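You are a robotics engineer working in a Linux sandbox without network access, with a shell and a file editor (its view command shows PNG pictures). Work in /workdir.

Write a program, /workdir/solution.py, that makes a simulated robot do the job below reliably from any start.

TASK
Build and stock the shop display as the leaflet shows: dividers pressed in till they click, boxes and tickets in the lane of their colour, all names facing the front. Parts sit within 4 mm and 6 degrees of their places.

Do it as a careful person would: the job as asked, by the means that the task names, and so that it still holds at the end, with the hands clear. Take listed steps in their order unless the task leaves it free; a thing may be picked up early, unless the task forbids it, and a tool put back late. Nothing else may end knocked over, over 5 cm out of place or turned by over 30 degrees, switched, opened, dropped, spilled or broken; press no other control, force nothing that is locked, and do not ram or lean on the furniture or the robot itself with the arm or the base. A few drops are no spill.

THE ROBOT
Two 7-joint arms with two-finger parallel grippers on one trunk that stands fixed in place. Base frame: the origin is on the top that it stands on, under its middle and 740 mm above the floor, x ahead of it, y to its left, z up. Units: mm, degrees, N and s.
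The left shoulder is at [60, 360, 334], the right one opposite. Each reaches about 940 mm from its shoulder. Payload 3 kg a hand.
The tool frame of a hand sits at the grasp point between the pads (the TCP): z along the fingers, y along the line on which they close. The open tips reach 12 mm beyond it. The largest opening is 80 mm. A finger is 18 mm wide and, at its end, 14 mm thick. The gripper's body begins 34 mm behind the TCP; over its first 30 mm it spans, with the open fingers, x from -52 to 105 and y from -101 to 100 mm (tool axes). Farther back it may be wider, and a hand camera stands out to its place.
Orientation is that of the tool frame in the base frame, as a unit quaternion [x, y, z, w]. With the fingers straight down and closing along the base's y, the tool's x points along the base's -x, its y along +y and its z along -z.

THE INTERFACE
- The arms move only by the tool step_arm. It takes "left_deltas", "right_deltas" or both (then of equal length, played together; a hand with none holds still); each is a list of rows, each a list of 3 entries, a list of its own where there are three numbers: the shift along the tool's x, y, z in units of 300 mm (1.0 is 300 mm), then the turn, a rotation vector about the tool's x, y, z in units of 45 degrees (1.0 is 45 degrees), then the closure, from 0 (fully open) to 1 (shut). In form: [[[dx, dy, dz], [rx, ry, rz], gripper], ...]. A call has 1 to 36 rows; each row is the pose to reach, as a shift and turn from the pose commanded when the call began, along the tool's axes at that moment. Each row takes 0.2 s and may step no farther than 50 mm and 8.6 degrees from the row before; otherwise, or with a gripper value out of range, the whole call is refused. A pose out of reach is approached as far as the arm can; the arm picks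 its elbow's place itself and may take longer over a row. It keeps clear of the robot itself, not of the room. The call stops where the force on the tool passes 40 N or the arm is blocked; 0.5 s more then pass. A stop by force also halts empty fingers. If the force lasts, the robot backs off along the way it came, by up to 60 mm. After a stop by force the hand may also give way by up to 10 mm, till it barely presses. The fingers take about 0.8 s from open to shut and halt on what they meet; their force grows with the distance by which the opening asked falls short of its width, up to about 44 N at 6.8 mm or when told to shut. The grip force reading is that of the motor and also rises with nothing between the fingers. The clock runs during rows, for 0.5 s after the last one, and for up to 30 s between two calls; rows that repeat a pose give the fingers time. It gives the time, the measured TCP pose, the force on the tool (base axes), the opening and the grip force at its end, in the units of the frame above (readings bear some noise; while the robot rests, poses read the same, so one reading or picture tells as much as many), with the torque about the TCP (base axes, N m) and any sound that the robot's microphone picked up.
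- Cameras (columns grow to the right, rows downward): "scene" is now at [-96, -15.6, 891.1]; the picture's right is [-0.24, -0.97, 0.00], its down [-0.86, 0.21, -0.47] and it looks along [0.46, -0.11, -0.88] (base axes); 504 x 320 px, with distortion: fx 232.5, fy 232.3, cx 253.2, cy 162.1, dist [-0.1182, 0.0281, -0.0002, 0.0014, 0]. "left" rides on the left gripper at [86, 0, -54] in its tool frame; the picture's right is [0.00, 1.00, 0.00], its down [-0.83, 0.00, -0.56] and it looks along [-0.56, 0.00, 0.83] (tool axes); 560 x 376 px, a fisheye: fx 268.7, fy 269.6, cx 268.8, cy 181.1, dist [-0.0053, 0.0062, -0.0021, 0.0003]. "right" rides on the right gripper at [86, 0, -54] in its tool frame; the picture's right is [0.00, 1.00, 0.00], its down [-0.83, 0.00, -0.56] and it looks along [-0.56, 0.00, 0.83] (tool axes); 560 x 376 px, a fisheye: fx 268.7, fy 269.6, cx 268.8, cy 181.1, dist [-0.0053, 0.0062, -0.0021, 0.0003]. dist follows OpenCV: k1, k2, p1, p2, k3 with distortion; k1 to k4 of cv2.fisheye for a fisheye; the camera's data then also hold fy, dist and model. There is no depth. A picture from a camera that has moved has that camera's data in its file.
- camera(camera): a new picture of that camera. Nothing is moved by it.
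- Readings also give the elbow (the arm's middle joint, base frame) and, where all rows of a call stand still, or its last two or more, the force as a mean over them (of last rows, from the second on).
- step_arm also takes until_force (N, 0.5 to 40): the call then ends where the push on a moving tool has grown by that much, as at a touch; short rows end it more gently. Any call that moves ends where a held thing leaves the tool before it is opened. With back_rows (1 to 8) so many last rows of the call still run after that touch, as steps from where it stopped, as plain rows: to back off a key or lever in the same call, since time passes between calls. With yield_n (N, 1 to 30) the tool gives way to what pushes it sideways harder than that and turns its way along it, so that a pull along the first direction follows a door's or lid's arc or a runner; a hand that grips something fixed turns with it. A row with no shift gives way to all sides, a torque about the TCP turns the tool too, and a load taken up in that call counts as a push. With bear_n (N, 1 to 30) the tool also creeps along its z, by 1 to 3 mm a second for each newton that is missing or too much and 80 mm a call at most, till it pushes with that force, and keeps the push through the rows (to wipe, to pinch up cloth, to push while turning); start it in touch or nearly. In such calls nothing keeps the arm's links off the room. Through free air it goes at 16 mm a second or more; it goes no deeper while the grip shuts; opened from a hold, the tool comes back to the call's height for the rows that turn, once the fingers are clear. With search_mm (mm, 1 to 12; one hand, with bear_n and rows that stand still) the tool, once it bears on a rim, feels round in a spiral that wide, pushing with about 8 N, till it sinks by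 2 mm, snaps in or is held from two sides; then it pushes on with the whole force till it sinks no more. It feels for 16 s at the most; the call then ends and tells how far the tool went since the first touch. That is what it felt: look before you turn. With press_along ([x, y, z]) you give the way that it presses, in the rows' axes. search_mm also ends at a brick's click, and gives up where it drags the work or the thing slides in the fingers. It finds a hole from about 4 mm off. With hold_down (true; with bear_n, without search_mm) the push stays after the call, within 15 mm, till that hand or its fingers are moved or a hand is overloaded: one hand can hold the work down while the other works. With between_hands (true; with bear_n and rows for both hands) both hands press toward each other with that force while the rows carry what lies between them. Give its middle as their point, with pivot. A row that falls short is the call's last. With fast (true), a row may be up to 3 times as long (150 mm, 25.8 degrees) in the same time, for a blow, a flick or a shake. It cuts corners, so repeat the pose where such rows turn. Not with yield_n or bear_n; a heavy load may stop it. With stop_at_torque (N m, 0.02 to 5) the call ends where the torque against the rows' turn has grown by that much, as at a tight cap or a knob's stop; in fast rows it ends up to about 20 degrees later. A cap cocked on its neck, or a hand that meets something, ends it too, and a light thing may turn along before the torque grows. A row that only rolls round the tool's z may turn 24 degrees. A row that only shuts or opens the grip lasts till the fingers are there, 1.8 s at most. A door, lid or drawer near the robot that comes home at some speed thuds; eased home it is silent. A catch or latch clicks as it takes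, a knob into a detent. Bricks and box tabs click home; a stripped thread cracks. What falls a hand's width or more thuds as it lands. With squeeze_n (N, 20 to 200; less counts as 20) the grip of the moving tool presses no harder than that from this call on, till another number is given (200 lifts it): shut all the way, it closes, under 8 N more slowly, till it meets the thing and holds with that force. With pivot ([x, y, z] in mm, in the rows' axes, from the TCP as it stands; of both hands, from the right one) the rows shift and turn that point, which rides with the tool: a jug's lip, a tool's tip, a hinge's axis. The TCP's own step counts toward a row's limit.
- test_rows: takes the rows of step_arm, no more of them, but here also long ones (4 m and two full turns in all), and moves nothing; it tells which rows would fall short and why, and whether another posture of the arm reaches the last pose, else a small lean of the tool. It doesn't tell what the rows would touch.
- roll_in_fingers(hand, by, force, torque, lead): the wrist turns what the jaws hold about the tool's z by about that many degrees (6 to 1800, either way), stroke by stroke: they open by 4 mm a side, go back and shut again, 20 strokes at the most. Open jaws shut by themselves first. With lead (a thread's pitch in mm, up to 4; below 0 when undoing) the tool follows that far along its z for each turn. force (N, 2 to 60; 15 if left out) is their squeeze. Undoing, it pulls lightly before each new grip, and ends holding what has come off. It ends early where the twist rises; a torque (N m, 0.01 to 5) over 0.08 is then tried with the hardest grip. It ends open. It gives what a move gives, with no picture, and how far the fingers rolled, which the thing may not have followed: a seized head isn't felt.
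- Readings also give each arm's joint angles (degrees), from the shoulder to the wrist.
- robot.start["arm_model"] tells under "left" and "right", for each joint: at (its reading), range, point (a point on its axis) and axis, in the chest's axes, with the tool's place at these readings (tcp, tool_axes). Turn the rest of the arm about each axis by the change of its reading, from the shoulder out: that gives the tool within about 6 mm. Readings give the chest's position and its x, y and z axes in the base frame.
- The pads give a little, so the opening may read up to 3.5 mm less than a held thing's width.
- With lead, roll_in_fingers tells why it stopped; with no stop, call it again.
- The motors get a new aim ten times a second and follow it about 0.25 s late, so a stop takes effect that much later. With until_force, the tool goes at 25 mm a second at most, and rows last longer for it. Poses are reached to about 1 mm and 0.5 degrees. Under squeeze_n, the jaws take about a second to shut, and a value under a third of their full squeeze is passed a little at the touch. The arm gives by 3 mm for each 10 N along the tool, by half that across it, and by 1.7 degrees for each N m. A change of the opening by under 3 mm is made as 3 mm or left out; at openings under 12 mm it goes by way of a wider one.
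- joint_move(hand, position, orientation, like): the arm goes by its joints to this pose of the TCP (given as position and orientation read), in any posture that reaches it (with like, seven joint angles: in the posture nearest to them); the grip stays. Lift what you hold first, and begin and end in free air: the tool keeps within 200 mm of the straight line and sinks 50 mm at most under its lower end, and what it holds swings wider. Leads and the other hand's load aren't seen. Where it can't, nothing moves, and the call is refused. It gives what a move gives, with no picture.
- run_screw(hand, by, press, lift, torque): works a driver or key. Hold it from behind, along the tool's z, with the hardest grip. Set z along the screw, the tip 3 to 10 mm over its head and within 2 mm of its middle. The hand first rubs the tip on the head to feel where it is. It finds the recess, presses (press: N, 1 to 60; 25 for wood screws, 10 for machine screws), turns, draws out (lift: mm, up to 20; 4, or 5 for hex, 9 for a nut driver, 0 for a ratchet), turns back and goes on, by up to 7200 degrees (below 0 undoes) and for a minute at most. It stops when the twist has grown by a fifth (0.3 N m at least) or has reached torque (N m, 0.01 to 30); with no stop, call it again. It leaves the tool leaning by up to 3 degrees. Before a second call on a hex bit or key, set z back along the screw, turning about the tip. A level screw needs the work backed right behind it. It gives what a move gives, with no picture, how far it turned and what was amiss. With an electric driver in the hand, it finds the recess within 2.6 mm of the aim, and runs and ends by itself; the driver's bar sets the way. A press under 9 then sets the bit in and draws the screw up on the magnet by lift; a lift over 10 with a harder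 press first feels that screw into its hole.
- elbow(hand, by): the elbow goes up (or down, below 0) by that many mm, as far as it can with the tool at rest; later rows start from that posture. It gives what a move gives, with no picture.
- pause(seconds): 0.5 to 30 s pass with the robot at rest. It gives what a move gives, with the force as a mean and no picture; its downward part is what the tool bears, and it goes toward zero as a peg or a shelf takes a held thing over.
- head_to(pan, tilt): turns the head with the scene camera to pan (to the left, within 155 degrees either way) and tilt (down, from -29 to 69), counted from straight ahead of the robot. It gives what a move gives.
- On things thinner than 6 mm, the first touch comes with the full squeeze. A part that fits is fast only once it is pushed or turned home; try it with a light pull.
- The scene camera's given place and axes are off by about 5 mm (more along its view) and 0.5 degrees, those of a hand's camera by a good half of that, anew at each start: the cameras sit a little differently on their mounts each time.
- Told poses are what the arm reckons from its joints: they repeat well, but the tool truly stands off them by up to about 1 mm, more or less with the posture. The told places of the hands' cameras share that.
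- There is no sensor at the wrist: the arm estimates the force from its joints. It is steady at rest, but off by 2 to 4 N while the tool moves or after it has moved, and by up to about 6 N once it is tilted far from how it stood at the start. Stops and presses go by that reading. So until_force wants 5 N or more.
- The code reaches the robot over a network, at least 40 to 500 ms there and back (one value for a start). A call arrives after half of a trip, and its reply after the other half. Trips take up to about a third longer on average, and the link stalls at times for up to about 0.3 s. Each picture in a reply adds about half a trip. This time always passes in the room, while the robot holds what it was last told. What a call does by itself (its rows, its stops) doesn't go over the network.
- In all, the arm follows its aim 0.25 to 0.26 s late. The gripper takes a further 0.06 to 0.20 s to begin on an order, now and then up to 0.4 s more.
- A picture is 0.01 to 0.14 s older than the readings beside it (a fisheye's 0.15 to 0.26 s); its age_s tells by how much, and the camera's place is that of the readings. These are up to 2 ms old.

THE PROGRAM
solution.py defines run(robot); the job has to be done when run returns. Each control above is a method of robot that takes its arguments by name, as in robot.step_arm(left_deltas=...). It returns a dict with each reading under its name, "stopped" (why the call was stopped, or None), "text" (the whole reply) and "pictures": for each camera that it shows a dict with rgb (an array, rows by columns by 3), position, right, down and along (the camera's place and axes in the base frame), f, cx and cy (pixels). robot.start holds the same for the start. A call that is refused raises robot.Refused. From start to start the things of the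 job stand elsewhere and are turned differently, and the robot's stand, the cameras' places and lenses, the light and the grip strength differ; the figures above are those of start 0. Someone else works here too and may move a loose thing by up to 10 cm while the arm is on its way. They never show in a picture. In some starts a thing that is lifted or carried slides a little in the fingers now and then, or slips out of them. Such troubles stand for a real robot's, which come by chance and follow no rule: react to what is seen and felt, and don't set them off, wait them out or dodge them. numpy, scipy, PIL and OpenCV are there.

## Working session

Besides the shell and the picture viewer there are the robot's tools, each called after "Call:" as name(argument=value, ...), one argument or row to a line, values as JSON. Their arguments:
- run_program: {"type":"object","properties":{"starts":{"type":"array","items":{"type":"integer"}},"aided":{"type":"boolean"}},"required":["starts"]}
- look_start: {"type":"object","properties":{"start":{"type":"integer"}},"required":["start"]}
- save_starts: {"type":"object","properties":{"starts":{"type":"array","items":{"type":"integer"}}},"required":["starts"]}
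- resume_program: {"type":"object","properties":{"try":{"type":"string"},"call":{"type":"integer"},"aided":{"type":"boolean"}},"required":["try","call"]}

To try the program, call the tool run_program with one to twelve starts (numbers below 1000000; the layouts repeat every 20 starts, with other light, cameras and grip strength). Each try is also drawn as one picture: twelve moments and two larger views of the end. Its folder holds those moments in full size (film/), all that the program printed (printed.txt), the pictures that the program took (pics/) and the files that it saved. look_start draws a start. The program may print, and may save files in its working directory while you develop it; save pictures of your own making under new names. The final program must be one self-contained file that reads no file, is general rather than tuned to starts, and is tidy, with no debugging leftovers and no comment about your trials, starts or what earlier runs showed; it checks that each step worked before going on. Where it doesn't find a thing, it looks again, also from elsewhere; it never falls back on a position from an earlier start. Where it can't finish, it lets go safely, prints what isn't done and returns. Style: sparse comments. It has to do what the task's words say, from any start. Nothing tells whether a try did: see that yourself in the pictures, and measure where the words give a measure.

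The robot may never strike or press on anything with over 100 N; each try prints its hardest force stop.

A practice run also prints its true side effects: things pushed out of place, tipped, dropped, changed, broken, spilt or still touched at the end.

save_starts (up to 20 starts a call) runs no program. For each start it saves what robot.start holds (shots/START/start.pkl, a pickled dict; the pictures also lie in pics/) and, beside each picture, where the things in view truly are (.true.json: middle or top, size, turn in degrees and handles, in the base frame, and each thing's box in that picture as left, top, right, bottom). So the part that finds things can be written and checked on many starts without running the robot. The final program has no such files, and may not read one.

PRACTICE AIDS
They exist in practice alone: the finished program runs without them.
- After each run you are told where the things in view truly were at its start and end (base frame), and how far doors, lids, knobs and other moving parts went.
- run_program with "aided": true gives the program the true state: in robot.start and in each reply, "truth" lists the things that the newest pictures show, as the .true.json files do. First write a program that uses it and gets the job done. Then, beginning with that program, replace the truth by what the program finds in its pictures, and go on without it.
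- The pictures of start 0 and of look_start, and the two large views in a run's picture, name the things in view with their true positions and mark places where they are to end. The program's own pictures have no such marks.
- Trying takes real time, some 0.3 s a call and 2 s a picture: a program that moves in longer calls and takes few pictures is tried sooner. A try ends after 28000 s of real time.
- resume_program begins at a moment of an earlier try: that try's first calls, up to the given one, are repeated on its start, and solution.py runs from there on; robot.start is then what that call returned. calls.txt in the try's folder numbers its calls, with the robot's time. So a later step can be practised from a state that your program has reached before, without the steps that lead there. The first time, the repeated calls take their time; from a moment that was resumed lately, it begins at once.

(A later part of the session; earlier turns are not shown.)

```bash
cd /workdir; sed -n 142,172p src/b_vision.py; cat src/c_arm.py src/d_plan.py
```

```text
            con *= 1 - self.cover(thing.shape.prisms, thing.pose, 1)
            if colour in LANES and thing.kind == 'base':
                pro *= 1 - self.cover(lane(LANES[colour]), thing.pose, 2)
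            elif colour not in LANES or colour == thing.colour:
                pro *= 1 - self.cover(thing.shape.prisms, thing.pose, 2)
        return cv2.GaussianBlur(pro - con, (0, 0), 1.5)


class Edges:
    """The edges of a thing that a view should show, and the picture's profile across them."""

    def __init__(self, view, thing, others, reach):
        shape, T = thing.shape, thing.pose
        eye = carry(inv(T), view.camera()[:3, 3])
        facing = ((eye - shape.at) * shape.faces).sum(-1) > 0
        clipped = thing.kind == 'ticket' and thing.upright and T[2, 3] < BOARD + 3
        k = np.flatnonzero(facing.any(0) & (shape.at[:, 2] > (13 if clipped else -1)))
        k = k[view.shows(carry(T, shape.at[k]), [thing] + others)]
        self.view, self.at = view, shape.at[k]
        self.outline = (shape.convex & ~facing.all(0))[k]
        self.uv = view.project(carry(T, self.at))
        along = view.project(carry(T, self.at + shape.along[k])) - self.uv
        self.length = np.linalg.norm(along, axis=1)
        along = unit(along)
        out = view.project(carry(T, self.at + 0.3 * shape.faces[:, k].sum(0))) - self.uv
        self.normal = along[:, ::-1] * (-1, 1)
        self.normal *= np.where((self.normal * out).sum(1) < 0, -1, 1)[:, None]
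        self.steps = np.arange(-reach, reach + 0.1, 0.5)
        self.across = self.uv[:, None] + self.steps[:, None] * self.normal[:, None]
        strip = sum(sample(view.tone, self.across + s * along[:, None]) for s in (-1.5, 0, 1.5)) / 3
        self.strength = np.linalg.norm(np.gradient(strip, 0.5, axis=1), axis=2) * sample(view.open, self.across)


# ---------------------------------------------------------------- arms

FLANGE = 207


class Arm:
    def __init__(self, robot, name):
        self.robot, self.name = robot, name
        self.side = 1 if name == 'left' else -1
        self.shoulder = np.array([60.0, 360 * self.side, 334])
        self.home = self.aloft(40 * self.side)
        self.limit = -215 if name == 'left' else -360
        self.mount_error, self.wood, self.base = np.eye(4), None, None
        self.load, self.hold, self.width, self.origin = None, None, 0, None
        self.heard = ''
        self.read(robot.start)
        self.aim = self.tool
        self.asked = min(self.opening, 80.0)

    def read(self, reply):
        name = self.name
        self.tool = pose(reply[name + '_position'], Rotation.from_quat(reply[name + '_orientation']).as_matrix())
        self.force = np.array(reply[name + '_contact_force'])
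        self.opening, self.sag = reply[name + '_grip_width'], abs(reply[name + '_joint angles'][2])
        self.heard += ' '.join(line for line in reply['text'].split('\n') if line.startswith('heard'))

    def bearing(self, T):
        x, y, _ = backed(T, FLANGE)[:3, 3] - self.shoulder
        return np.degrees(np.arctan2(y, x))

    def split(self, T):
        """The tool's lean, its turn, and the turn's distance from the middle of the wrist's range."""
        axis = np.cross(-Z, T[:3, 2])
        lean = unit(axis) * np.degrees(np.arctan2(np.linalg.norm(axis), -T[2, 2]))
        middle = self.bearing(T) - 45 * self.side
        off = (heading(rot(-lean) @ T[:3, :3]) - middle + 180) % 360 - 180
        return lean, middle + off, off

    def stretch(self, T):
        flange = backed(T, FLANGE)[:3, 3] - self.shoulder
        out = unit(flange * (1, 1, 0))
        return np.linalg.norm(flange - 88 * unit(out - (out @ T[:3, 2]) * T[:3, 2]))

    def reaches(self, T):
        return (220 < self.stretch(T) < 705 and T[2, 2] < -0.25 and abs(self.split(T)[2]) < 150
                and T[1, 3] * self.side > self.limit)

    def strain(self, T):
        return max(0, abs(self.split(T)[2]) - 110) / 20 + self.stretch(T) / 400

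    def outward(self, T):
        """The pose, moved away from the shoulder if the elbow cannot fold that far."""
        for _ in range(30):
            if self.stretch(T) > 220:
                break
            T = shifted(T, 6 * unit((T[:3, 3] - self.shoulder) * (1, 1, 0)))
        return T

    def aloft(self, bearing, off=0.0):
        """An upright pose high over the table and clear of the wall, in that direction from the shoulder."""
        bearing = np.clip(bearing, -60 if self.side > 0 else -20, 60)
        return pose(self.shoulder + rot(Z * bearing) @ (430, 0, -14), hand_turn(bearing - 45 * self.side + off))

    def above(self, T):
        return self.aloft(self.bearing(T), np.clip(self.split(T)[2], -140, 140))

    def line(self, A, B, step=35.0, turn=7.5):
        (lean0, yaw0, _), (lean1, yaw1, _) = self.split(A), self.split(B)
        d = B[:3, 3] - A[:3, 3]
        n = int(np.ceil(max(1, np.linalg.norm(d) / step,
                            np.hypot(np.linalg.norm(lean1 - lean0), yaw1 - yaw0) / turn)))
        return [pose(A[:3, 3] + d * t, rot(lean0 + (lean1 - lean0) * t) @ hand_turn(yaw0 + (yaw1 - yaw0) * t))
                for t in np.arange(1, n + 1) / n]

    def through(self, goals, step=35.0, turn=7.5):
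        return [T for A, B in zip([self.aim] + list(goals), goals) for T in self.line(A, B, step, turn)]

    def rows(self, path):
        back, rows, turn = inv(self.aim), [], np.zeros(3)
        for D in (back @ T for T in path):
            v = rotvec(D)
            turn = min(v, v - 360 * unit(v), key=lambda w: np.linalg.norm(w - turn))
            rows.append([list(D[:3, 3] / 300), list(turn / 45), float(1 - self.asked / 80)])
        return {self.name + '_deltas': rows}

    def manages(self, goals):
        """Asks the robot whether the arm gets through these poses."""
        path = self.through(goals, 200, 45)
        try:
            return 'short' not in self.robot.test_rows(**self.rows(path))['text']
        except self.robot.Refused:
            return False

    def play(self, path, touching=False, **options):
        """Runs through the poses; True if the guard on the force ended the move."""
        while path:
            back = inv(self.aim)
            n = next((k for k, T in enumerate(path[:36]) if np.linalg.norm(rotvec(back @ T)) > 165), 36)
            part, path = path[:n], path[n:]
            reply = self.robot.step_arm(**self.rows(part), **options)
            self.read(reply)
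            start, self.aim = self.aim, part[-1]
            miss = self.tool[:3, 3] - self.aim[:3, 3]
            skew = rotvec(self.tool @ inv(self.aim))
            if reply['stopped']:
                self.aim = self.tool
                if 'as much as was asked' in reply['stopped']:
                    return True
                raise Trouble(reply['stopped'].split(';')[0])
            if touching:
                continue
            if np.linalg.norm(miss) > 5 or np.linalg.norm(skew) > 3:
                self.aim = self.tool
                raise Trouble(f'the {self.name} arm fell short')
            # Rows count from the commanded pose, which is only known through the readings.
            gain = min(1.0, 0.4 + np.linalg.norm(self.aim[:3, 3] - start[:3, 3]) / 300)
            self.aim = pose(self.aim[:3, 3] + gain * miss, rot(0.3 * skew) @ self.aim[:3, :3])
        return False

    def move(self, *goals, step=35.0, **options):
        return self.play(self.through([T for goal in goals for T in (goal, goal)], step), **options)

    def swing(self, T):
        """Goes by the joints, into the posture with the elbow straight up."""
        like = [-self.side * self.bearing(T), 0, 0, 140, 0, 45, self.side * self.split(T)[2] - 45]
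        try:
            reply = self.robot.joint_move(hand=self.name, position=list(T[:3, 3]), like=like,
                                          orientation=list(Rotation.from_matrix(T[:3, :3]).as_quat()))
        except self.robot.Refused:
            raise Blocked(f'the {self.name} arm cannot swing round') from None
        self.read(reply)
        self.aim = self.tool if reply['stopped'] else T
        if reply['stopped']:
            raise Trouble(reply['stopped'].split(';')[0])

    def grip(self, opening, **options):
        self.asked = opening
        self.play([self.aim] * 2, touching=True, **options)

    def holds(self):
        return self.opening > max(self.width - 4, 1.5)

    def look(self):
        return View(self.robot.camera(camera=self.name)['pictures'][self.name], self)


# ---------------------------------------------------------------- planning

class Grip:
    """A way to hold a part: the tool's pose in the part's frame, and the width between the pads.

    The part is let go `drop` above its seat; the fingers go `sink` deeper than planned, down to the table.
    """

    def __init__(self, point, closing, approach, width, cost, drop=0.0, sink=0.0):
        self.pose = pose(point, np.c_[np.cross(closing, approach), closing, approach])
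        self.width, self.cost, self.drop, self.sink = width, cost, drop, sink


def grips(axis, width, points, tilts, cost=0.0, lead=0.0, back=0.0):
    """Grips that close along an axis, best first. A lead toward the camera brings a long part's end into view."""
    return [Grip(point + lead * np.cross(flip * axis, -Z) + back * rot(axis * tilt) @ Z, flip * axis,
                 rot(axis * tilt) @ -Z, width, cost + 0.5 * i + 0.3 * j)
            for i, point in enumerate(points) for j, tilt in enumerate(tilts) for flip in (1, -1)]


def pinches(axis, width, points, approach):
    """Grips across the edges of a flat part; the points lie in the face that it rests on."""
    return [Grip(point - 14 * approach, flip * axis, approach, width, ROUGH + 0.3 * i, sink=2.3)
            for i, point in enumerate(np.array(points, float)) for flip in (1, -1)]


def body_room(shape, grip):
    body = Shape(hand(0).prisms[:len(BODY)])
    return body.distance(carry(inv(grip.pose), shape.at)).min()


@lru_cache(None)
def hands_room(first, second):
    """The room between two hands that share a part, as they come, shut and go."""
    return min(hand(a.width + gap).distance(carry(inv(a.pose) @ backed(b.pose, back), hand(b.width + gap).at)).min()
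               for a, b in ((first, second), (second, first)) for gap, back in ((0, 0), (16, 0), (16, 25), (16, 50)))


# A grip that costs this much only serves to bring a part to where it can be taken better.
ROUGH = 6
TILTS = (0, 15, -15, 30, -30, 45, -45, 60, -60)
ROUND = (90, -90, 68, -68, 112, -112, 45, -45, 135, -135, 158, -158)
GRIPS = {
    'divider': (grips(Y, 4, [(24, 0, 53)], (30, 20, 40, 10, 50, 0, -15, -30))
                + grips(Y, 4, [(-27, 0, 30), (-27, 0, 10)], ROUND, ROUGH)
                + [g for s in (1, -1) for x, width in ((-27, 48), (-10, 54), (-50.5, 25))
                   for g in pinches(Z, width, [(x, 2 * s, width / 2)], s * Y)]),
    'rail': (grips(X, 4, [(0, 0, 36.5)], TILTS[:5], lead=9) + grips(X, 4, [(0, 0, 33)], TILTS[:7], 2)
             + grips(X, 4, [(0, 54, 33), (0, -54, 33), (0, 75, 33), (0, -75, 33)], TILTS[:7], ROUGH)
             + pinches(Z, 34, [(2, y, 17) for y in (54, -54, 68, -68, 42, -42)], X)
             + pinches(rot(19.3 * Y) @ Z, 36, [(-7.6, y, 18.4) for y in (54, -54, 68, -68, 42, -42)],
                       rot(19.3 * Y) @ -X)),
    'panel': grips(X, 4, [(0, 0, 145)], TILTS[:5], lead=10),
    'box': (grips(X, 26, [(0, 0, 63)], TILTS) + grips(Y, 46, [(0, 0, 63)], TILTS, 1.5)
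            + [g for axis, width in ((X, 26), (Y, 46))
               for g in grips(axis, width, [(0, 0, 22), (0, 0, 12), (0, 0, 34)], ROUND, ROUGH, back=5)]),
    'ticket': (grips(Y, 40, [(0, 0, 34)], TILTS + (52, -52), ROUGH)
               + grips(Y, 40, [(0, 0, 8)], ROUND, ROUGH + 2, back=7)
               + [g for s in (1, -1) for g in pinches(Y, 40, [(1.5 * s, 0, 11)], s * X)
                  + pinches(Z, 38, [(1.5 * s, 0, 19)], s * X)])}
# In its pocket a ticket leaves room for the fingertips only at its top: it drops the last bit.
GRIPS['ticket'] += [Grip((-1.5, 0, 32) + 12 * rot(Y * tilt) @ Z, flip * Y, rot(Y * tilt) @ -Z, 40,
                         1 - flip - tilt / 30, 7.5) for tilt in (-14, -20, -30) for flip in (1, -1)]
GRIPS = {kind: [g for g in some if body_room(SHAPES[kind], g) > 0] for kind, some in GRIPS.items()}
HOVER = {'divider': 50, 'rail': 45, 'panel': 75, 'box': 55, 'ticket': 36}


@dataclass(eq=False)
class Move:
    """One hand's share of a carry: how it holds the thing, from where and to where."""
    arm: Arm
    thing: Thing
    grip: Grip
    opening: float
    cost: float
    start: np.ndarray = None
    target: np.ndarray = None
    final: bool = False
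    handed: bool = False


class Bench:
    """What is known about the table."""

    def __init__(self, arms):
        self.base, self.things, self.holders, self.furniture, self.barred = None, [], [], [], []
        self.fixed = [Thing('pole', np.eye(4))] + [
            Thing('column', pose(arm.shoulder * (1, 1, 0), rot(X * 90))) for arm in arms]
        self.cells = grid(np.arange(-160, 161, 4.0), np.arange(-440, 441, 4.0), [0])
        self.bare = np.zeros(len(self.cells))

    def lay_out(self, T):
        self.base, self.furniture = Thing('base', T), [Thing('furniture', T), Thing('board', T)]

    def others(self, *things):
        return [t for t in [self.base] + self.things if t not in things]

    def note_bare(self, view):
        uv = view.project(carry(self.base.pose, self.cells))
        self.bare = np.maximum(self.bare, sample(cv2.erode(view.likeness('wood') * view.open, None), uv))

    def note_holder(self, thing):
        """A thin part that stands on the board at the outset stands in a holder."""
        kind = thing.kind + ' holder'
        if kind in SHAPES and thing.upright and thing.pose[2, 3] < BOARD + 4:
            self.holders.append(Thing(kind, pose(at_height(thing.pose, BOARD)[:3, 3], self.base.pose[:3, :3])))

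    def room(self, shape, T, without=()):
        """The distance from a shape at T to everything else, up to 25 mm."""
        points, back = carry(T, shape.at), inv(T)
        room = min(25, points[:, 2].min() + 1)
        for thing in self.fixed + self.furniture + self.barred + self.holders + self.others(*without):
            if thing.shape.distance(carry(inv(thing.pose) @ T, shape.middle)) > shape.radius + 25:
                continue
            for body, at in ((thing.shape, carry(inv(thing.pose), points)),
                             (shape, carry(back @ thing.pose, thing.shape.at))):
                near = at[((at > body.lo - 25) & (at < body.hi + 25)).all(1)]
                if len(near):
                    room = min(room, body.distance(near).min())
        return room

    def hand_room(self, thing, tool, opening):
        """The room for a hand that comes down on the thing."""
        room = 25
        for height in (0, 20, 50, 90):
            room = min(room, self.room(hand(opening), raised(tool, height), [thing]))
            if room < 0:
                break
        return room

    def paths(self, arm, goal):
        """Ways up, across at the lowest safe height, and down; or across below the higher end."""
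        low, high = sorted((arm.aim[2, 3], goal[2, 3]))
        ends = min(self.carry_room(arm, T) for T in (arm.aim, goal)) - 1.5
        for margin, heights in product((12, 4, -3), (np.arange(high, max(high, 340) + 1, 15),
                                                     np.arange(low, high - 20, 20))):
            for height in heights:
                start = at_height(arm.aim, height)
                across = [arm.outward(T) for T in [start] + arm.line(start, at_height(goal, height), 25)]
                legs = arm.line(arm.aim, across[0], 25) + arm.line(across[-1], goal, 25)
                if (all(self.carry_room(arm, T) > margin for T in across)
                        and all(self.carry_room(arm, T) > min(margin, ends) for T in legs)):
                    yield across[:1] + across + across[-1:] + [goal, goal]
                    break

    def carry_room(self, arm, T):
        room = self.room(hand(round(max(arm.opening, arm.asked) / 4) * 4 + 4), T, [arm.load])
        if arm.load:
            room = min(room, self.room(arm.load.shape, T @ inv(arm.hold), [arm.load]))
        return room

    def vantage(self, arm, target, yaw, down, distance):
        """A pose from which the hand's camera sees the target, as near to the wished one as can be."""
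        changes = grid([0, 20, -20, 45, -45, 90, -90], [0, 10, -10, 20, -20], [0, 40, 80, -30])
        for turn, dip, back in sorted(changes, key=lambda c: np.abs(c) @ (1, 1.5, 0.5)):
            T = aimed(target, yaw + turn, down + dip, distance + back)
            if arm.reaches(T) and arm.stretch(T) > 228 and self.room(hand(80), T) > 15:
                return T
        return None

    def spots(self, thing, near, margin):
        """Bare places on the board for a thing to stand in, nearest first."""
        taken = self.cells[self.bare < 0.5]
        places = [pose((x, y, 0), rot(Z * yaw))
                  for x, y, yaw in grid(range(-100, 101, 25), range(-330, 331, 30), range(0, 360, 30))]
        for T in sorted(places, key=lambda T: np.linalg.norm(carry(self.base.pose, T[:3, 3]) - near)):
            if not (np.abs(carry(inv(T), taken)[:, :2]) < thing.shape.hi[:2] + margin).all(1).any():
                T = self.base.pose @ T
                if all(self.room(thing.shape, shifted(T, Z * z), [thing]) > 8 for z in (10, 45, 80, 115)):
                    yield T

    def stands(self, thing):
        """Where the thing can stand upright to be taken anew, nearest first."""
        if thing.kind in ('box', 'rail'):
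            return self.spots(thing, thing.middle, 12)
        free = [h.pose for h in self.holders if h.kind == thing.kind + ' holder'
                and all(np.linalg.norm((t.pose - h.pose)[:3, 3]) > 15 for t in self.others(thing))]
        return [T @ pose(R=rot(Z * yaw)) for T in sorted(free, key=lambda T: np.linalg.norm(T[:3, 3] - thing.middle))
                for yaw in (0, 180)]


class Planner:
    """A plan is a list of moves. Between two of them the thing changes hands, or stands somewhere for a new grip."""

    def __init__(self, bench, arms):
        self.bench, self.arms = bench, arms
        self.doubts = {}

    def effort(self, arm, grip, T):
        return grip.cost / 2 + self.doubts.get((arm, grip), 0) + arm.strain(T @ grip.pose)

    def takes(self, arm, thing, grip, start):
        """The move with which the arm can take the thing from the start, if it can."""
        tool = start @ grip.pose
        if abs(tool[2, 1]) < 0.75 and arm.reaches(tool) and arm.reaches(arm.outward(raised(tool, 50))):
            room, opening = max((min(self.bench.hand_room(thing, tool, grip.width + 2 * gap), gap - 2),
                                 grip.width + 2 * gap) for gap in (10, 5))
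            if room > 1.5:
                cost = self.effort(arm, grip, start) - 0.5 * room + 3 * abs(tool[2, 1])
                return Move(arm, thing, grip, opening, cost, start=start)
        return None

    def leaves(self, arm, thing, grip, goal, final):
        """The move with which the arm can leave the thing at the goal, if it can."""
        target = shifted(goal, Z * grip.drop * final)
        tool = target @ grip.pose
        fitting = grip.cost < ROUGH if final else not grip.sink
        if fitting and arm.reaches(tool) and arm.reaches(raised(tool, HOVER[thing.kind])):
            room = self.bench.hand_room(thing, tool, grip.width + 10)
            if room > (0.8 if final else 3):
                cost = self.effort(arm, grip, goal) - 0.4 * min(room, 5)
                return Move(arm, thing, grip, grip.width + 16, cost, target=target, final=final)
        return None

    def beginnings(self, thing, start, rough):
        moves = (self.takes(arm, thing, grip, start) for arm in self.arms for grip in GRIPS[thing.kind]
                 if rough or grip.cost < ROUGH)
        return list(filter(None, moves))

    def endings(self, thing, goal, final):
        moves = (self.leaves(arm, thing, grip, goal, final) for arm in self.arms for grip in GRIPS[thing.kind])
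        return list(filter(None, moves))

    def direct(self, beginnings, goal, final):
        """Plans in which one hand carries the thing to the goal, best first."""
        pairs = ((a, self.leaves(a.arm, a.thing, a.grip, goal, final)) for a in beginnings)
        moves = [replace(a, target=b.target, final=final, cost=a.cost + b.cost) for a, b in pairs if b]
        return ([move] for move in sorted(moves, key=lambda move: move.cost))

    def passing(self, beginnings, goal, final):
        """Plans in which one hand takes the thing and gives it to the other, best first."""
        endings = self.endings(beginnings[0].thing, goal, final) if beginnings else []
        pairs = [(a, b) for a, b in product(beginnings, endings)
                 if a.arm is not b.arm and 55 < angle(a.grip.pose[:3, 2], b.grip.pose[:3, 2]) < 125]
        for a, b in sorted(pairs, key=lambda pair: pair[0].cost + pair[1].cost):
            if hands_room(a.grip, b.grip) > 3.5:
                for T in islice(self.meetings(a.thing, {a.arm: a.grip, b.arm: b.grip}), 2):
                    yield [replace(a, target=T, handed=True), replace(b, start=T)]

    def meetings(self, thing, holds):
        """Poses in the air in which both hands can hold the thing, each leaning to its own side."""
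        left, right = (holds[arm].pose for arm in self.arms)
        up, across = -unit(left[:3, 2] + right[:3, 2]), unit(right[:3, 2] - left[:3, 2])
        turned = pose(R=np.array([np.cross(across, up), across, up])) @ pose(-(left + right)[:3, 3] / 2)
        middle = self.bench.base.middle[1]
        sides = sorted((190, 0, -190), key=lambda y: abs(middle + y - thing.middle[1]))
        for z, y, yaw in grid([130, 180, 230, 280], sides, [0, 30, -30]):
            T = pose((390, middle + y, z), rot(Z * yaw)) @ turned
            tools = [(arm, backed(T @ grip.pose, back)) for arm, grip in holds.items() for back in (0, 70)]
            if (all(arm.reaches(tool) and abs(arm.split(tool)[2]) < 125 for arm, tool in tools)
                    and all(self.bench.room(hand(64), tool, [thing]) > 20 for _, tool in tools)
                    and self.bench.room(thing.shape, T, [thing]) > 20):
                yield T

    def routes(self, thing, start, goal, way, stops):
        """Plans that begin in that way and stand the thing down so many times before the goal."""
        beginnings = self.beginnings(thing, start, stops > 0 or way != self.direct)
        if not stops:
            yield from way(beginnings, goal, True)
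            return
        for stand in islice(self.bench.stands(thing), 60 if beginnings else 0):
            firsts = list(islice(way(beginnings, stand, False), 2))
            for rest in islice(self.routes(thing, stand, goal, self.direct, stops - 1), 2 if firsts else 0):
                yield from (first + rest for first in firsts)

    def by_sliding(self, thing, *route):
        """Slides of the panel along its holder that make room for such a route, best first."""
        moves = []
        for panel in [t for t in self.bench.things if t.kind == 'panel' and not t.placed and t is not thing]:
            start, beginnings = panel.pose, self.beginnings(panel, panel.pose, False)
            holder = next((h.pose for h in self.bench.holders if h.kind == 'panel holder'), start)
            for shift in (0, 50, -50, 75, -75, 100, -100, 115, 130):
                target = shifted(start, holder[:3, 1] * (shift - (start - holder)[:3, 3] @ holder[:3, 1]))
                if np.linalg.norm(target - start) < 20 or self.bench.room(PANEL, shifted(target, Z * 20), [panel]) < 3:
                    continue
                panel.pose = target
                after = next(self.routes(thing, thing.pose, *route), None)
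                panel.pose = start
                for move, in islice(self.direct(beginnings, target, False), 2 if after else 0):
                    moves.append(replace(move, cost=sum(m.cost for m in after) + abs(shift) / 200))
        return ([move] for move in sorted(moves, key=lambda move: move.cost))

    def plans(self, things, goal):
        """Ways to bring one of the things to the goal, the simplest first."""
        kind = things[0].kind
        for way, stops in product((self.direct, self.passing), range(3 if kind == 'ticket' else 2)):
            for thing in things:
                yield from islice(self.routes(thing, thing.pose, goal, way, stops), 16)
            if kind in ('rail', 'divider'):
                yield from self.by_sliding(things[0], goal, way, stops)
```

```bash
cd /workdir; cat src/e_job.py
```

```text
# ---------------------------------------------------------------- the job

KIT = ([('panel', 'panel', 1)] + [('box', c, 2) for c in LANES] + [('ticket', c, 1) for c in LANES]
       + [('divider', 'divider', 4), ('rail', 'rail', 1)])
STEPS = ([('divider', 'divider', (0, y, 9)) for y in SLOTS] + [('rail', 'rail', (-42, 0, 9))]
         + [('box', c, (x, y, z)) for x, z in ((-23, 21), (20.3, 44.5)) for c, y in reversed(LANES.items())]
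         + [('panel', 'panel', (42, 0, 9))]
         + [('ticket', c, (-45.7, LANES[c], 13)) for c in ('orange', 'teal', 'purple')])
# Where to look for the kit, from the base: target, heading, pitch and distance of the camera.
SURVEY = {'left': [((20, 240), -130, 55, 290), ((20, 260), -200, 60, 280), ((10, 300), 0, 80, 260),
                   ((10, 190), 20, 70, 260)],
          'right': [((-40, -200), 0, 85, 290), ((0, -320), 0, 75, 300), ((60, -270), 120, 65, 330),
                    ((70, -200), 0, 90, 290)]}
# Parts are aimed toward a chamfer or wall to slide on; a divider lands front first, so its catch takes the push.
BIAS = {'rail': pose(0.7 * X), 'panel': pose(-0.7 * X), 'ticket': pose(1.3 * X, rot(-4 * Y)), 'box': np.eye(4),
        'divider': pose(R=rot(-0.9 * Y))}
SIDEWAYS = [(0, 0), (0, 0.9), (0, -0.9), (0, 1.8), (0, -1.8), (1, 0.4), (1, -0.4), (-1, 0.4), (-1, -0.4),
            (0, 2.7), (0, -2.7), (1, 1.3), (1, -1.3), (-1, 1.3), (-1, -1.3)]
NUDGES = {'rail': SIDEWAYS, 'panel': SIDEWAYS, 'divider': SIDEWAYS[:9],
          'box': [(0, 0), (0, 2), (0, -2)],
          'ticket': [(0, 0), (0.8, 0), (-0.8, 0), (0, 1.5), (0, -1.5), (1.6, 0), (-1.6, 0)]}
STAND_NUDGES = {'ticket': [(x, 0) for x in (0, 1.2, -1.2, 2.4, -2.4)], 'divider': [(0, 0), (0, 1.5), (0, -1.5)],
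                'panel': [(0, 0), (1.5, 0), (-1.5, 0)], 'box': [(0, 0)], 'rail': [(0, 0)]}
SQUEEZE = {'box': 20, 'ticket': 20}
SHORT = {'divider': 4.5, 'rail': 6, 'panel': 6, 'box': 10, 'ticket': 2.5}
LONG = ('rail', 'panel')


class Job:
    def __init__(self, robot):
        self.robot = robot
        self.left, self.right = self.arms = [Arm(robot, 'left'), Arm(robot, 'right')]
        self.bench = Bench(self.arms)
        self.planner = Planner(self.bench, self.arms)
        self.active = None

    # Getting about

    def follow(self, arm, goal):
        for path in self.bench.paths(arm, goal):
            if arm.manages(path[:-4:3] + path[-3:-1]):
                return arm.play(arm.through(path))
        raise Blocked(f'no free way for the {arm.name} hand')

    def swing(self, arm, goal):
        if np.linalg.norm(arm.aim - goal) > 1:
            if arm.aim[2, 3] < 275:
                self.follow(arm, arm.above(arm.aim))
            arm.swing(goal)

    def engage(self, arm, goal=None):
        """One arm works at a time. It turns toward a far goal by its joints: straight moves let the elbow sag."""
        if self.active not in (None, arm):
            self.swing(self.active, self.active.home)
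        self.active = arm
        if goal is not None and not arm.load:
            if arm.sag > 25 or abs(arm.bearing(arm.above(goal)) - arm.bearing(arm.above(arm.aim))) > 30:
                self.swing(arm, arm.above(goal))

    def travel(self, arm, goal):
        self.engage(arm, goal)
        self.follow(arm, goal)

    def look(self, arm):
        view = arm.look()
        if arm.wood is not None:
            self.bench.note_bare(view)
        return view

    def tour(self, arm, wishes):
        """Takes those of the wished views that the arm can get to."""
        views = []
        for wish in wishes:
            goal = self.bench.vantage(arm, *wish)
            if goal is not None:
                with suppress(Blocked):
                    self.travel(arm, goal)
                    views.append(self.look(arm))
        return views

    # Finding things

    def find_base(self):
        for arm in self.arms:
            arm.move(at_height(arm.aim, 320))
            arm.swing(arm.home)
        for pan, tilt in ((None, None), (0, 62), (25, 55), (-25, 55)):
            if pan is not None:
                self.robot.head_to(pan=pan, tilt=tilt)
            T = spot_base(View(self.robot.camera(camera='scene')['pictures']['scene']))
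            if T is not None:
                return self.bench.lay_out(T)
        raise Trouble('the base is not in sight')

    def calibrate(self, arm):
        """Finds the base and the error of the camera's mount together, from three sides."""
        bench = self.bench
        for turn in (0, 20, -20):
            target = bench.base.pose[:3, 3] + 25 * Z
            views = self.tour(arm, [(target, turn - arm.side * yaw, down, 200)
                                    for yaw, down in ((0, 85), (90, 55), (180, 65))])
            arm.mount_error = np.eye(4)
            base = fit(bench.base, views[:1], [], [9, 9, 0.01, 0.01, 0.01, 4], 3)
            for searches in (2, 0):
                base = fit(base, views, [], [3, 3, 0.5, 0.1, 0.1, 0.7], searches, arm)
            note('calibrate', arm.name, base.pose[:3, 3], base.quality, arm.mount_error[:3, 3])
            if len(views) == 3 and base.quality > 0.6:
                arm.base = base.pose
                bench.lay_out(base.pose)
                ring = carry(base.pose, grid(np.arange(-90, 91, 10), [-125, -115, 115, 125], [0]))
                arm.wood = np.median(np.concatenate(
                    [sample(v.hue, v.project(ring[v.shows(ring, [base])])) for v in views]), 0)[:2]
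                for view in views:
                    bench.note_bare(view)
                return views
        raise Trouble('the base cannot be made out')

    def take_stock(self, views, lo, hi, kinds=GRIPS):
        """Checks the known parts against the views, and looks between lo and hi for those that are missing."""
        bench = self.bench
        for thing in [t for t in bench.things if not t.placed]:
            if ((thing.middle > lo) & (thing.middle < hi))[:2].all() and self.is_gone(thing, views):
                note('gone', str(thing))
                bench.things.remove(thing)
        for kind, colour, count in KIT:
            missing = count - sum((t.kind, t.colour) == (kind, colour) for t in bench.things)
            if missing and kind in kinds:
                bench.things += detect(kind, colour, views, bench.others(), bench.fixed + bench.furniture[:1],
                                       lo, hi, missing)
        for thing in bench.things:
            if thing.kind in PATCHES and not thing.placed and thing.plain < 0.25:
                thing.plain = read_print(thing, views, bench.others(thing))
        note('stock', [(str(t), t.middle.round(), round(heading(t.pose)), round(t.quality, 2), round(t.plain, 2)) for t in bench.things if not t.placed and ((t.middle > lo) & (t.middle < hi))[:2].all()])

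    def is_gone(self, thing, views):
        seen = fit(thing, views, self.bench.others(thing), looseness(thing) / 2)
        return seen.seen > 30 and seen.quality < 0.3

    def survey(self, arm, views, kinds):
        centre = self.bench.base.pose
        wishes = [(carry(centre, (*at, 20)), *how) for at, *how in SURVEY[arm.name]]
        views = views + self.tour(arm, wishes)
        corners = carry(centre, grid([-170, 210], [-110 * arm.side, 470 * arm.side], [0]))
        self.take_stock(views, corners.min(0), corners.max(0), kinds)

    def nearer_arm(self, point):
        return self.left if point[1] > self.bench.base.middle[1] + 90 else self.right

    def study(self, thing, arm=None):
        """Close views of a thing's two faces."""
        across = thing.pose[:3, 1 if thing.kind != 'divider' or not thing.upright else 0]
        yaw = np.degrees(np.arctan2(-across[0], across[1]))
        return self.tour(arm or self.nearer_arm(thing.middle),
                         [(thing.middle, yaw + turn, down, 170) for turn, down in ((15, 55), (165, 55), (-60, 70))])

    def find_front(self, thing):
        views, others = self.study(thing), self.bench.others(thing)
        seen = settle(thing, views, others)
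        if seen.quality > 0.4:
            if thing.kind in PATCHES:
                seen.plain = read_print(seen, views, others)
            note('front', str(thing), thing.plain, seen.plain, rotvec(seen.pose @ inv(thing.pose)), truth(seen))
            thing.pose, thing.shape = seen.pose, seen.shape
        thing.plain = 1.0

    def look_around(self, point, distance=240):
        """Takes stock near a point, from three sides."""
        arm = self.nearer_arm(point)
        target = np.r_[point[:2], 30]
        middle = arm.split(pose(target, DOWN))
        views = self.tour(arm, [(target, middle[1] - middle[2] + turn, down, distance)
                                for turn, down in ((-110, 65), (0, 75), (110, 65))])
        if views:
            self.take_stock(views, target - 170, target + 170)
        return views

    def get_ready(self):
        self.find_base()
        self.bench.barred = [Thing('unseen', self.bench.base.pose)]
        for arm, kinds in ((self.left, ('box', 'ticket')), (self.right, GRIPS)):
            self.survey(arm, self.calibrate(arm)[:1], kinds)
        self.bench.barred = []
        for thing in self.bench.things:
            self.bench.note_holder(thing)

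    def loose(self, kind, colour):
        for attempt in range(5):
            found = [t for t in self.bench.things if (t.kind, t.colour) == (kind, colour) and not t.placed]
            for thing in found:
                if thing.plain < 0.25:
                    self.find_front(thing)
            if found:
                return found
            side = 1 if kind in ('box', 'ticket') else -1
            self.look_around(carry(self.bench.base.pose, [(-50, 230 * side, 0), (60, 250 * side, 0), (60, 0, 0),
                                                          (0, -220 * side, 0), (-60, 0, 0)][attempt]), 220)
        raise Trouble('it is nowhere to be seen')

    # Handling

    def workable(self, move):
        arm = move.arm
        tools = [T @ move.grip.pose for T in (move.start, move.target)]
        high = [arm.outward(raised(T, 60)) for T in tools]
        self.engage(arm, high[0])
        near = arm.outward(at_height(high[0], max(high[0][2, 3], arm.aim[2, 3])))
        return arm.manages([near, high[0], tools[0], high[0], high[1], tools[1]])

    def next_plan(self, things, goal):
        things = sorted(things, key=lambda t: (not t.upright, np.linalg.norm(t.middle - goal[:3, 3])))
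        for plan in self.planner.plans(things, goal):
            if all(self.workable(move) for move in reversed(plan)):
                return plan[:1 + plan[0].handed]
        raise Trouble('no hand can get at it')

    def pick(self, move):
        arm, thing, grip, bench = move.arm, move.thing, move.grip, self.bench
        arm.asked = move.opening
        for _ in range(3):
            tool = thing.pose @ grip.pose
            depth = max(thing.heights[1] - tool[2, 3], 0)
            self.travel(arm, arm.outward(raised(tool, depth + 38)))
            views = [self.look(arm)]
            seen = fit(thing, views, bench.others(thing), looseness(thing) / 2)
            note('pick', str(thing), arm.name, grip.pose[:3, 3], rotvec(tool @ inv(pose(R=DOWN))).round(), 'moved', seen.middle - thing.middle, rotvec(seen.pose @ inv(thing.pose)), round(seen.quality, 2), round(seen.seen), truth(seen))
            if seen.quality < 0.45:
                seen = fit(thing, views + self.study(thing, arm), bench.others(thing), looseness(thing), 2)
                if seen.quality < 0.45:
                    bench.things.remove(thing)
                    raise Trouble(f'the {thing} is not where it was')
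                self.travel(arm, arm.outward(raised(seen.pose @ grip.pose, depth + 38)))
            shift = np.linalg.norm(seen.middle - thing.middle)
            thing.pose = seen.pose
            if shift < 4:
                break
        for other in bench.others(thing, bench.base):
            if not other.placed and other.distance(thing.middle) < 150 and self.is_gone(other, views):
                bench.things.remove(other)
                raise Trouble(f'the {other} is not where it was')
        arm.move(raised(thing.pose @ grip.pose, depth + 18))
        self.grasp(move)
        arm.origin = thing.pose

    def grasp(self, move):
        arm, thing, grip = move.arm, move.thing, move.grip
        tool = backed(thing.pose @ grip.pose, -grip.sink)
        for _ in range(2):
            arm.move(tool, until_force=9, touching=True)
            if np.linalg.norm((arm.tool - tool)[:3, 3]) < 2.5:
                break
        else:
            raise Trouble(f'the fingers met something beside the {thing}')
        arm.grip(0, squeeze_n=SQUEEZE.get(thing.kind, 200))
        note('grasp', str(thing), arm.name, grip.width, arm.opening, arm.force, truth(thing))
        if not max(grip.width - 4.5, 1.5) < arm.opening < grip.width + 3:
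            arm.grip(move.opening)
            raise Trouble(f'the fingers missed the {thing}')
        # The pads square the part up and centre it.
        off = inv(thing.pose @ grip.pose) @ arm.tool
        arm.hold = grip.pose @ pose(off[:3, 3] * (1, 0, 1), rot(Y * rotvec(off)[1]))
        arm.load, arm.width, arm.origin, arm.heard = thing, arm.opening, None, ''
        thing.shape = SHAPES[thing.kind]

    def bring(self, arm, T):
        """Lifts the load and carries it to T."""
        arm.move(shifted(arm.aim, Z * 22), step=10)
        self.travel(arm, T @ arm.hold)
        if not arm.holds():
            raise Trouble(f'the {arm.load} slipped out')
        arm.load.pose = arm.tool @ inv(arm.hold)

    def hand_over(self, giving, taking):
        giver, taker, thing, bench = giving.arm, taking.arm, giving.thing, self.bench
        self.bring(giver, giving.target)
        bench.barred = [Thing('hand', giver.tool, shape=hand(round(giver.opening)))]
        self.active, taker.asked = taker, taking.opening
        try:
            self.travel(taker, backed(thing.pose @ taking.grip.pose, 55))
            seen = fit(thing, [self.look(taker)], bench.others(thing) + bench.barred,
                       twists_about(thing.shape.middle, np.eye(3), [1.5] * 6))
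            note('pass', str(thing), taker.name, taking.grip.pose[:3, 3], seen.middle - thing.middle, rotvec(seen.pose @ inv(thing.pose)), round(seen.quality, 2), round(seen.seen), truth(seen), truth(thing))
            if seen.quality > 0.5:
                thing.pose = seen.pose
            taker.move(backed(thing.pose @ taking.grip.pose, 35))
            self.grasp(taking)
        finally:
            spare, self.active = (giver, taker) if taker.load else (taker, giver)
            bench.barred, spare.load = [], None
            spare.grip(min(spare.opening + 14, 80))
            away = backed(spare.aim, 70)
            spare.move(away, spare.outward(at_height(away, max(away[2, 3], 280))), step=20, touching=True)
            spare.swing(spare.home)

    def check_hold(self, arm, view):
        """Measures again how a long load sits in the fingers."""
        if not arm.holds():
            raise Trouble(f'the {arm.load} slipped out')
        load = arm.load
        load.pose = arm.tool @ inv(arm.hold)
        note('held', str(load), truth(load))
        if load.kind in LONG:
            seen = fit(load, [view], self.bench.others(load),
                       twists_about(arm.hold[:3, 3], np.eye(3), [0.3, 1.5, 1.2, 2, 0.3, 0.3]))
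            note('hold', str(load), (inv(load.pose) @ seen.pose)[:3, 3], rotvec(inv(load.pose) @ seen.pose), round(seen.quality, 2), round(seen.seen), truth(seen))
            if seen.quality > 0.5:
                load.pose, arm.hold = seen.pose, inv(seen.pose) @ arm.tool

    def sight(self, arm, view, target):
        """The target, corrected by where this view shows the base."""
        bench = self.bench
        base = fit(bench.base.at(arm.base), [view], bench.things, [0.7, 0.7, 0.5, 0.1, 0.1, 0.2], 0)
        note('base', base.pose[:3, 3] - arm.base[:3, 3], rotvec(base.pose), round(base.quality, 2), round(base.seen))
        return base.pose @ inv(bench.base.pose) @ target

    def put(self, arm, target, final):
        kind = arm.load.kind
        self.bring(arm, shifted(target, Z * HOVER[kind]))
        for nudge in NUDGES[kind] if final else STAND_NUDGES[kind]:
            view = self.look(arm)
            self.check_hold(arm, view)
            seat = self.sight(arm, view, target) @ BIAS[kind] if final else target
            if self.lower(arm, seat @ pose((*nudge, 0)), final):
                break
            arm.move(shifted(arm.aim, Z * (target[2, 3] + HOVER[kind] - (arm.aim @ inv(arm.hold))[2, 3])), step=12)
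        else:
            raise Trouble(f'the {arm.load} does not go in')
        clicked = not final or kind != 'divider' or self.press(arm, 22)
        self.let_go(arm, seat)
        if not clicked:
            self.press_divider(arm, seat)

    def lower(self, arm, seat, final):
        """Feels the load down; True if it gets to its seat."""
        kind, tool = arm.load.kind, seat @ arm.hold
        hanging = kind == 'ticket' and final
        if hanging:
            ahead = shifted(tool, -4 * seat[:3, 0])
            arm.move(shifted(ahead, Z * HOVER[kind]))
            arm.move(shifted(ahead, Z * 9), until_force=8)
        arm.move(shifted(tool, Z * (9 if hanging else HOVER[kind])), touching=hanging)
        for _ in range(4):
            before = arm.tool[2, 3]
            touched = arm.move(shifted(tool, -Z * (0 if hanging else 7)), until_force=7, touching=True)
            short = arm.tool[2, 3] - tool[2, 3]
            note('lower', kind, touched, round(short, 1), arm.force, arm.heard)
            if short < SHORT[kind]:
                return True
            if before - arm.tool[2, 3] < 3:
                break
        return False

    def press(self, arm, force):
        """Pushes down harder and harder until something clicks."""
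        for _ in range(14):
            if 'snap' in arm.heard or 'click' in arm.heard or arm.force[2] > force:
                break
            arm.move(shifted(arm.aim, -Z * (2 if arm.force[2] < 26 else 1)), touching=True)
            note('press', arm.tool[2, 3], arm.force, arm.heard)
        return 'snap' in arm.heard or 'click' in arm.heard

    def press_divider(self, arm, seat):
        """Presses on the middle of the divider's top edge with the shut fingertips."""
        R = arm.aim[:3, :3]
        tip = max((R @ (x, 0, 12) for x in (-9, 9)), key=lambda p: p @ seat[:3, :3] @ (0.34, 0, -1))
        arm.grip(0)
        for x in (0, -8, 8):
            tool = pose(carry(seat, (x, 0, 55 + 0.34 * x)) - tip, R)
            arm.move(shifted(tool, 25 * Z))
            arm.move(shifted(tool, -3 * Z), until_force=7)
            clicked = self.press(arm, 34)
            arm.move(arm.outward(shifted(tool, 45 * Z)), step=15)
            if clicked:
                return
        raise Trouble('the divider does not click')

    def let_go(self, arm, rest=None):
        if arm.force[2] > 4:
            arm.move(shifted(arm.aim, Z * min(arm.force[2] / 3.3 - 0.5, 8)), touching=True)
        arm.load.pose = arm.tool @ inv(arm.hold) if rest is None else rest
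        arm.grip(max(arm.width + 10, 14))
        arm.load = None
        arm.move(raised(arm.aim, 25), arm.outward(raised(arm.aim, 55)), step=15, touching=True)

    def slide(self, arm, target):
        """Slides the panel along its holder, upright; where a notch catches, it tries a little to one side."""
        start = arm.load.pose
        way = (target - start)[:3, 3] * (1, 1, 0)
        end, foot = shifted(arm.aim, way), carry(start, 7 * Z)
        origin = twist(np.r_[1.5 * Z, rotvec(pose(R=self.bench.base.pose[:3, :3]) @ inv(start))], foot) @ arm.aim
        for side, yaw in ((0, 0), (2, 0), (-2, 0), (0, 1), (0, -1), (4, 0), (-4, 0), (1.5, 1.5), (-1.5, -1.5), (0, 0)):
            line = shifted(origin, side * start[:3, 0]) @ pose(R=rot(origin[2, :3] * yaw))
            done = (arm.tool - line)[:3, 3] @ unit(way)
            arm.move(shifted(line, unit(way) * max(done - 5, 0)), touching=True)
            if not arm.move(shifted(line, way), until_force=9, touching=True):
                arm.move(end, touching=True)
                return self.let_go(arm)
            note('slide caught', side, arm.tool[:3, 3])
        self.let_go(arm)
        raise Trouble('the panel does not slide')

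    def confirm(self, thing, goal, views):
        """Checks that a part sits at its goal; before saying no, it looks more closely."""
        for closely in (False, True):
            views = views + self.study(thing) if closely else views
            expected = thing.at(goal)
            seen = fit(expected, views, self.bench.others(thing), looseness(expected) / 2, 1 + closely)
            off, skew = seen.middle - expected.middle, rotvec(seen.pose @ inv(goal))
            note('confirm', str(thing), off, skew, round(seen.quality, 2), round(seen.seen), truth(seen), truth(thing.at(goal)))
            if seen.quality > 0.35 and np.linalg.norm(off) < 3 and np.linalg.norm(skew) < 5:
                thing.pose = goal
                return
        thing.placed = False
        thing.pose = seen.pose
        if seen.quality < 0.35:
            self.bench.things.remove(thing)
        raise Trouble(f'the {thing} does not sit right')

    def install(self, kind, colour, place):
        self.planner.doubts = doubts = {}
        for attempt in range(ATTEMPTS):
            goal, plan = self.bench.base.pose @ pose(place), []
            try:
                plan = self.next_plan(self.loose(kind, colour), goal)
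                arm, thing = plan[-1].arm, plan[-1].thing
                self.pick(plan[0])
                if thing.kind != kind:
                    self.slide(arm, plan[0].target)
                    continue
                if len(plan) > 1:
                    self.hand_over(*plan)
                self.put(arm, plan[-1].target, plan[-1].final)
                if plan[-1].final:
                    self.confirm(thing, goal, [self.look(arm)])
                    thing.placed = True
                    return
            except Trouble as trouble:
                note('TROUBLE', trouble)
                print(f'Trouble with the {Thing(kind, None, colour)}: {trouble}.')
                for move in plan:
                    doubts[move.arm, move.grip] = doubts.get((move.arm, move.grip), 0) + 0.6
                if not plan and attempt > 2:
                    break
                with suppress(Trouble):
                    self.empty_hand()
                with suppress(Trouble):
                    self.look_around(plan[0].thing.middle if plan else self.whereabouts(kind, colour))
        raise Trouble('too many attempts failed')

    def whereabouts(self, kind, colour):
        things = [t for t in self.bench.things if (t.kind, t.colour) == (kind, colour) and not t.placed]
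        return (things + [self.bench.base])[0].middle

    def empty_hand(self):
        """Sets down what is still held, back in its place or on a bare spot, and lifts the hand."""
        arm, thing = self.active, self.active.load
        arm.play([arm.aim], touching=True)
        if thing and arm.holds() and arm.origin is not None:
            with suppress(Trouble):
                self.put(arm, arm.origin, False)
        if arm.load and arm.holds():
            self.set_down(arm)
        if arm.load:
            thing.pose, arm.load = arm.tool @ inv(arm.hold), None
            self.bench.things.remove(thing)
        arm.move(arm.outward(raised(arm.aim, 50)), step=15, touching=True)

    def set_down(self, arm):
        thing, bench = arm.load, self.bench
        lean = laid_flat(thing.at(arm.tool @ inv(arm.hold) if arm.origin is None else arm.origin))
        stance = np.eye(4) if arm.origin is None else at_height(pose(R=lean.pose[:3, :3]), lean.pose[2, 3] - BOARD)
        for spot in (spot for margin in (35, 12) for spot in bench.spots(thing, arm.tool[:3, 3], margin)):
            tool = spot @ stance @ arm.hold
            if arm.reaches(tool) and bench.hand_room(thing, tool, round(arm.width) + 10) > 0:
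                with suppress(Trouble):
                    self.bring(arm, shifted(spot @ stance, 40 * Z))
                break
        if arm.holds():
            arm.move(at_height(arm.aim, 12), until_force=7, touching=True)
            self.let_go(arm)


ATTEMPTS = 8


def run(robot):
    job = Job(robot)
    steps = list(STEPS)
    try:
        job.get_ready()
        while steps:
            job.install(*steps[0])
            steps.pop(0)
    except Trouble as trouble:
        print(f'Stopped: {trouble}.')
        print('Not done:', ', '.join(str(Thing(kind, None, colour)) for kind, colour, _ in steps))
        return
    with suppress(Trouble):
        job.swing(job.active, job.active.home)
    print('The display is built and stocked.')
```

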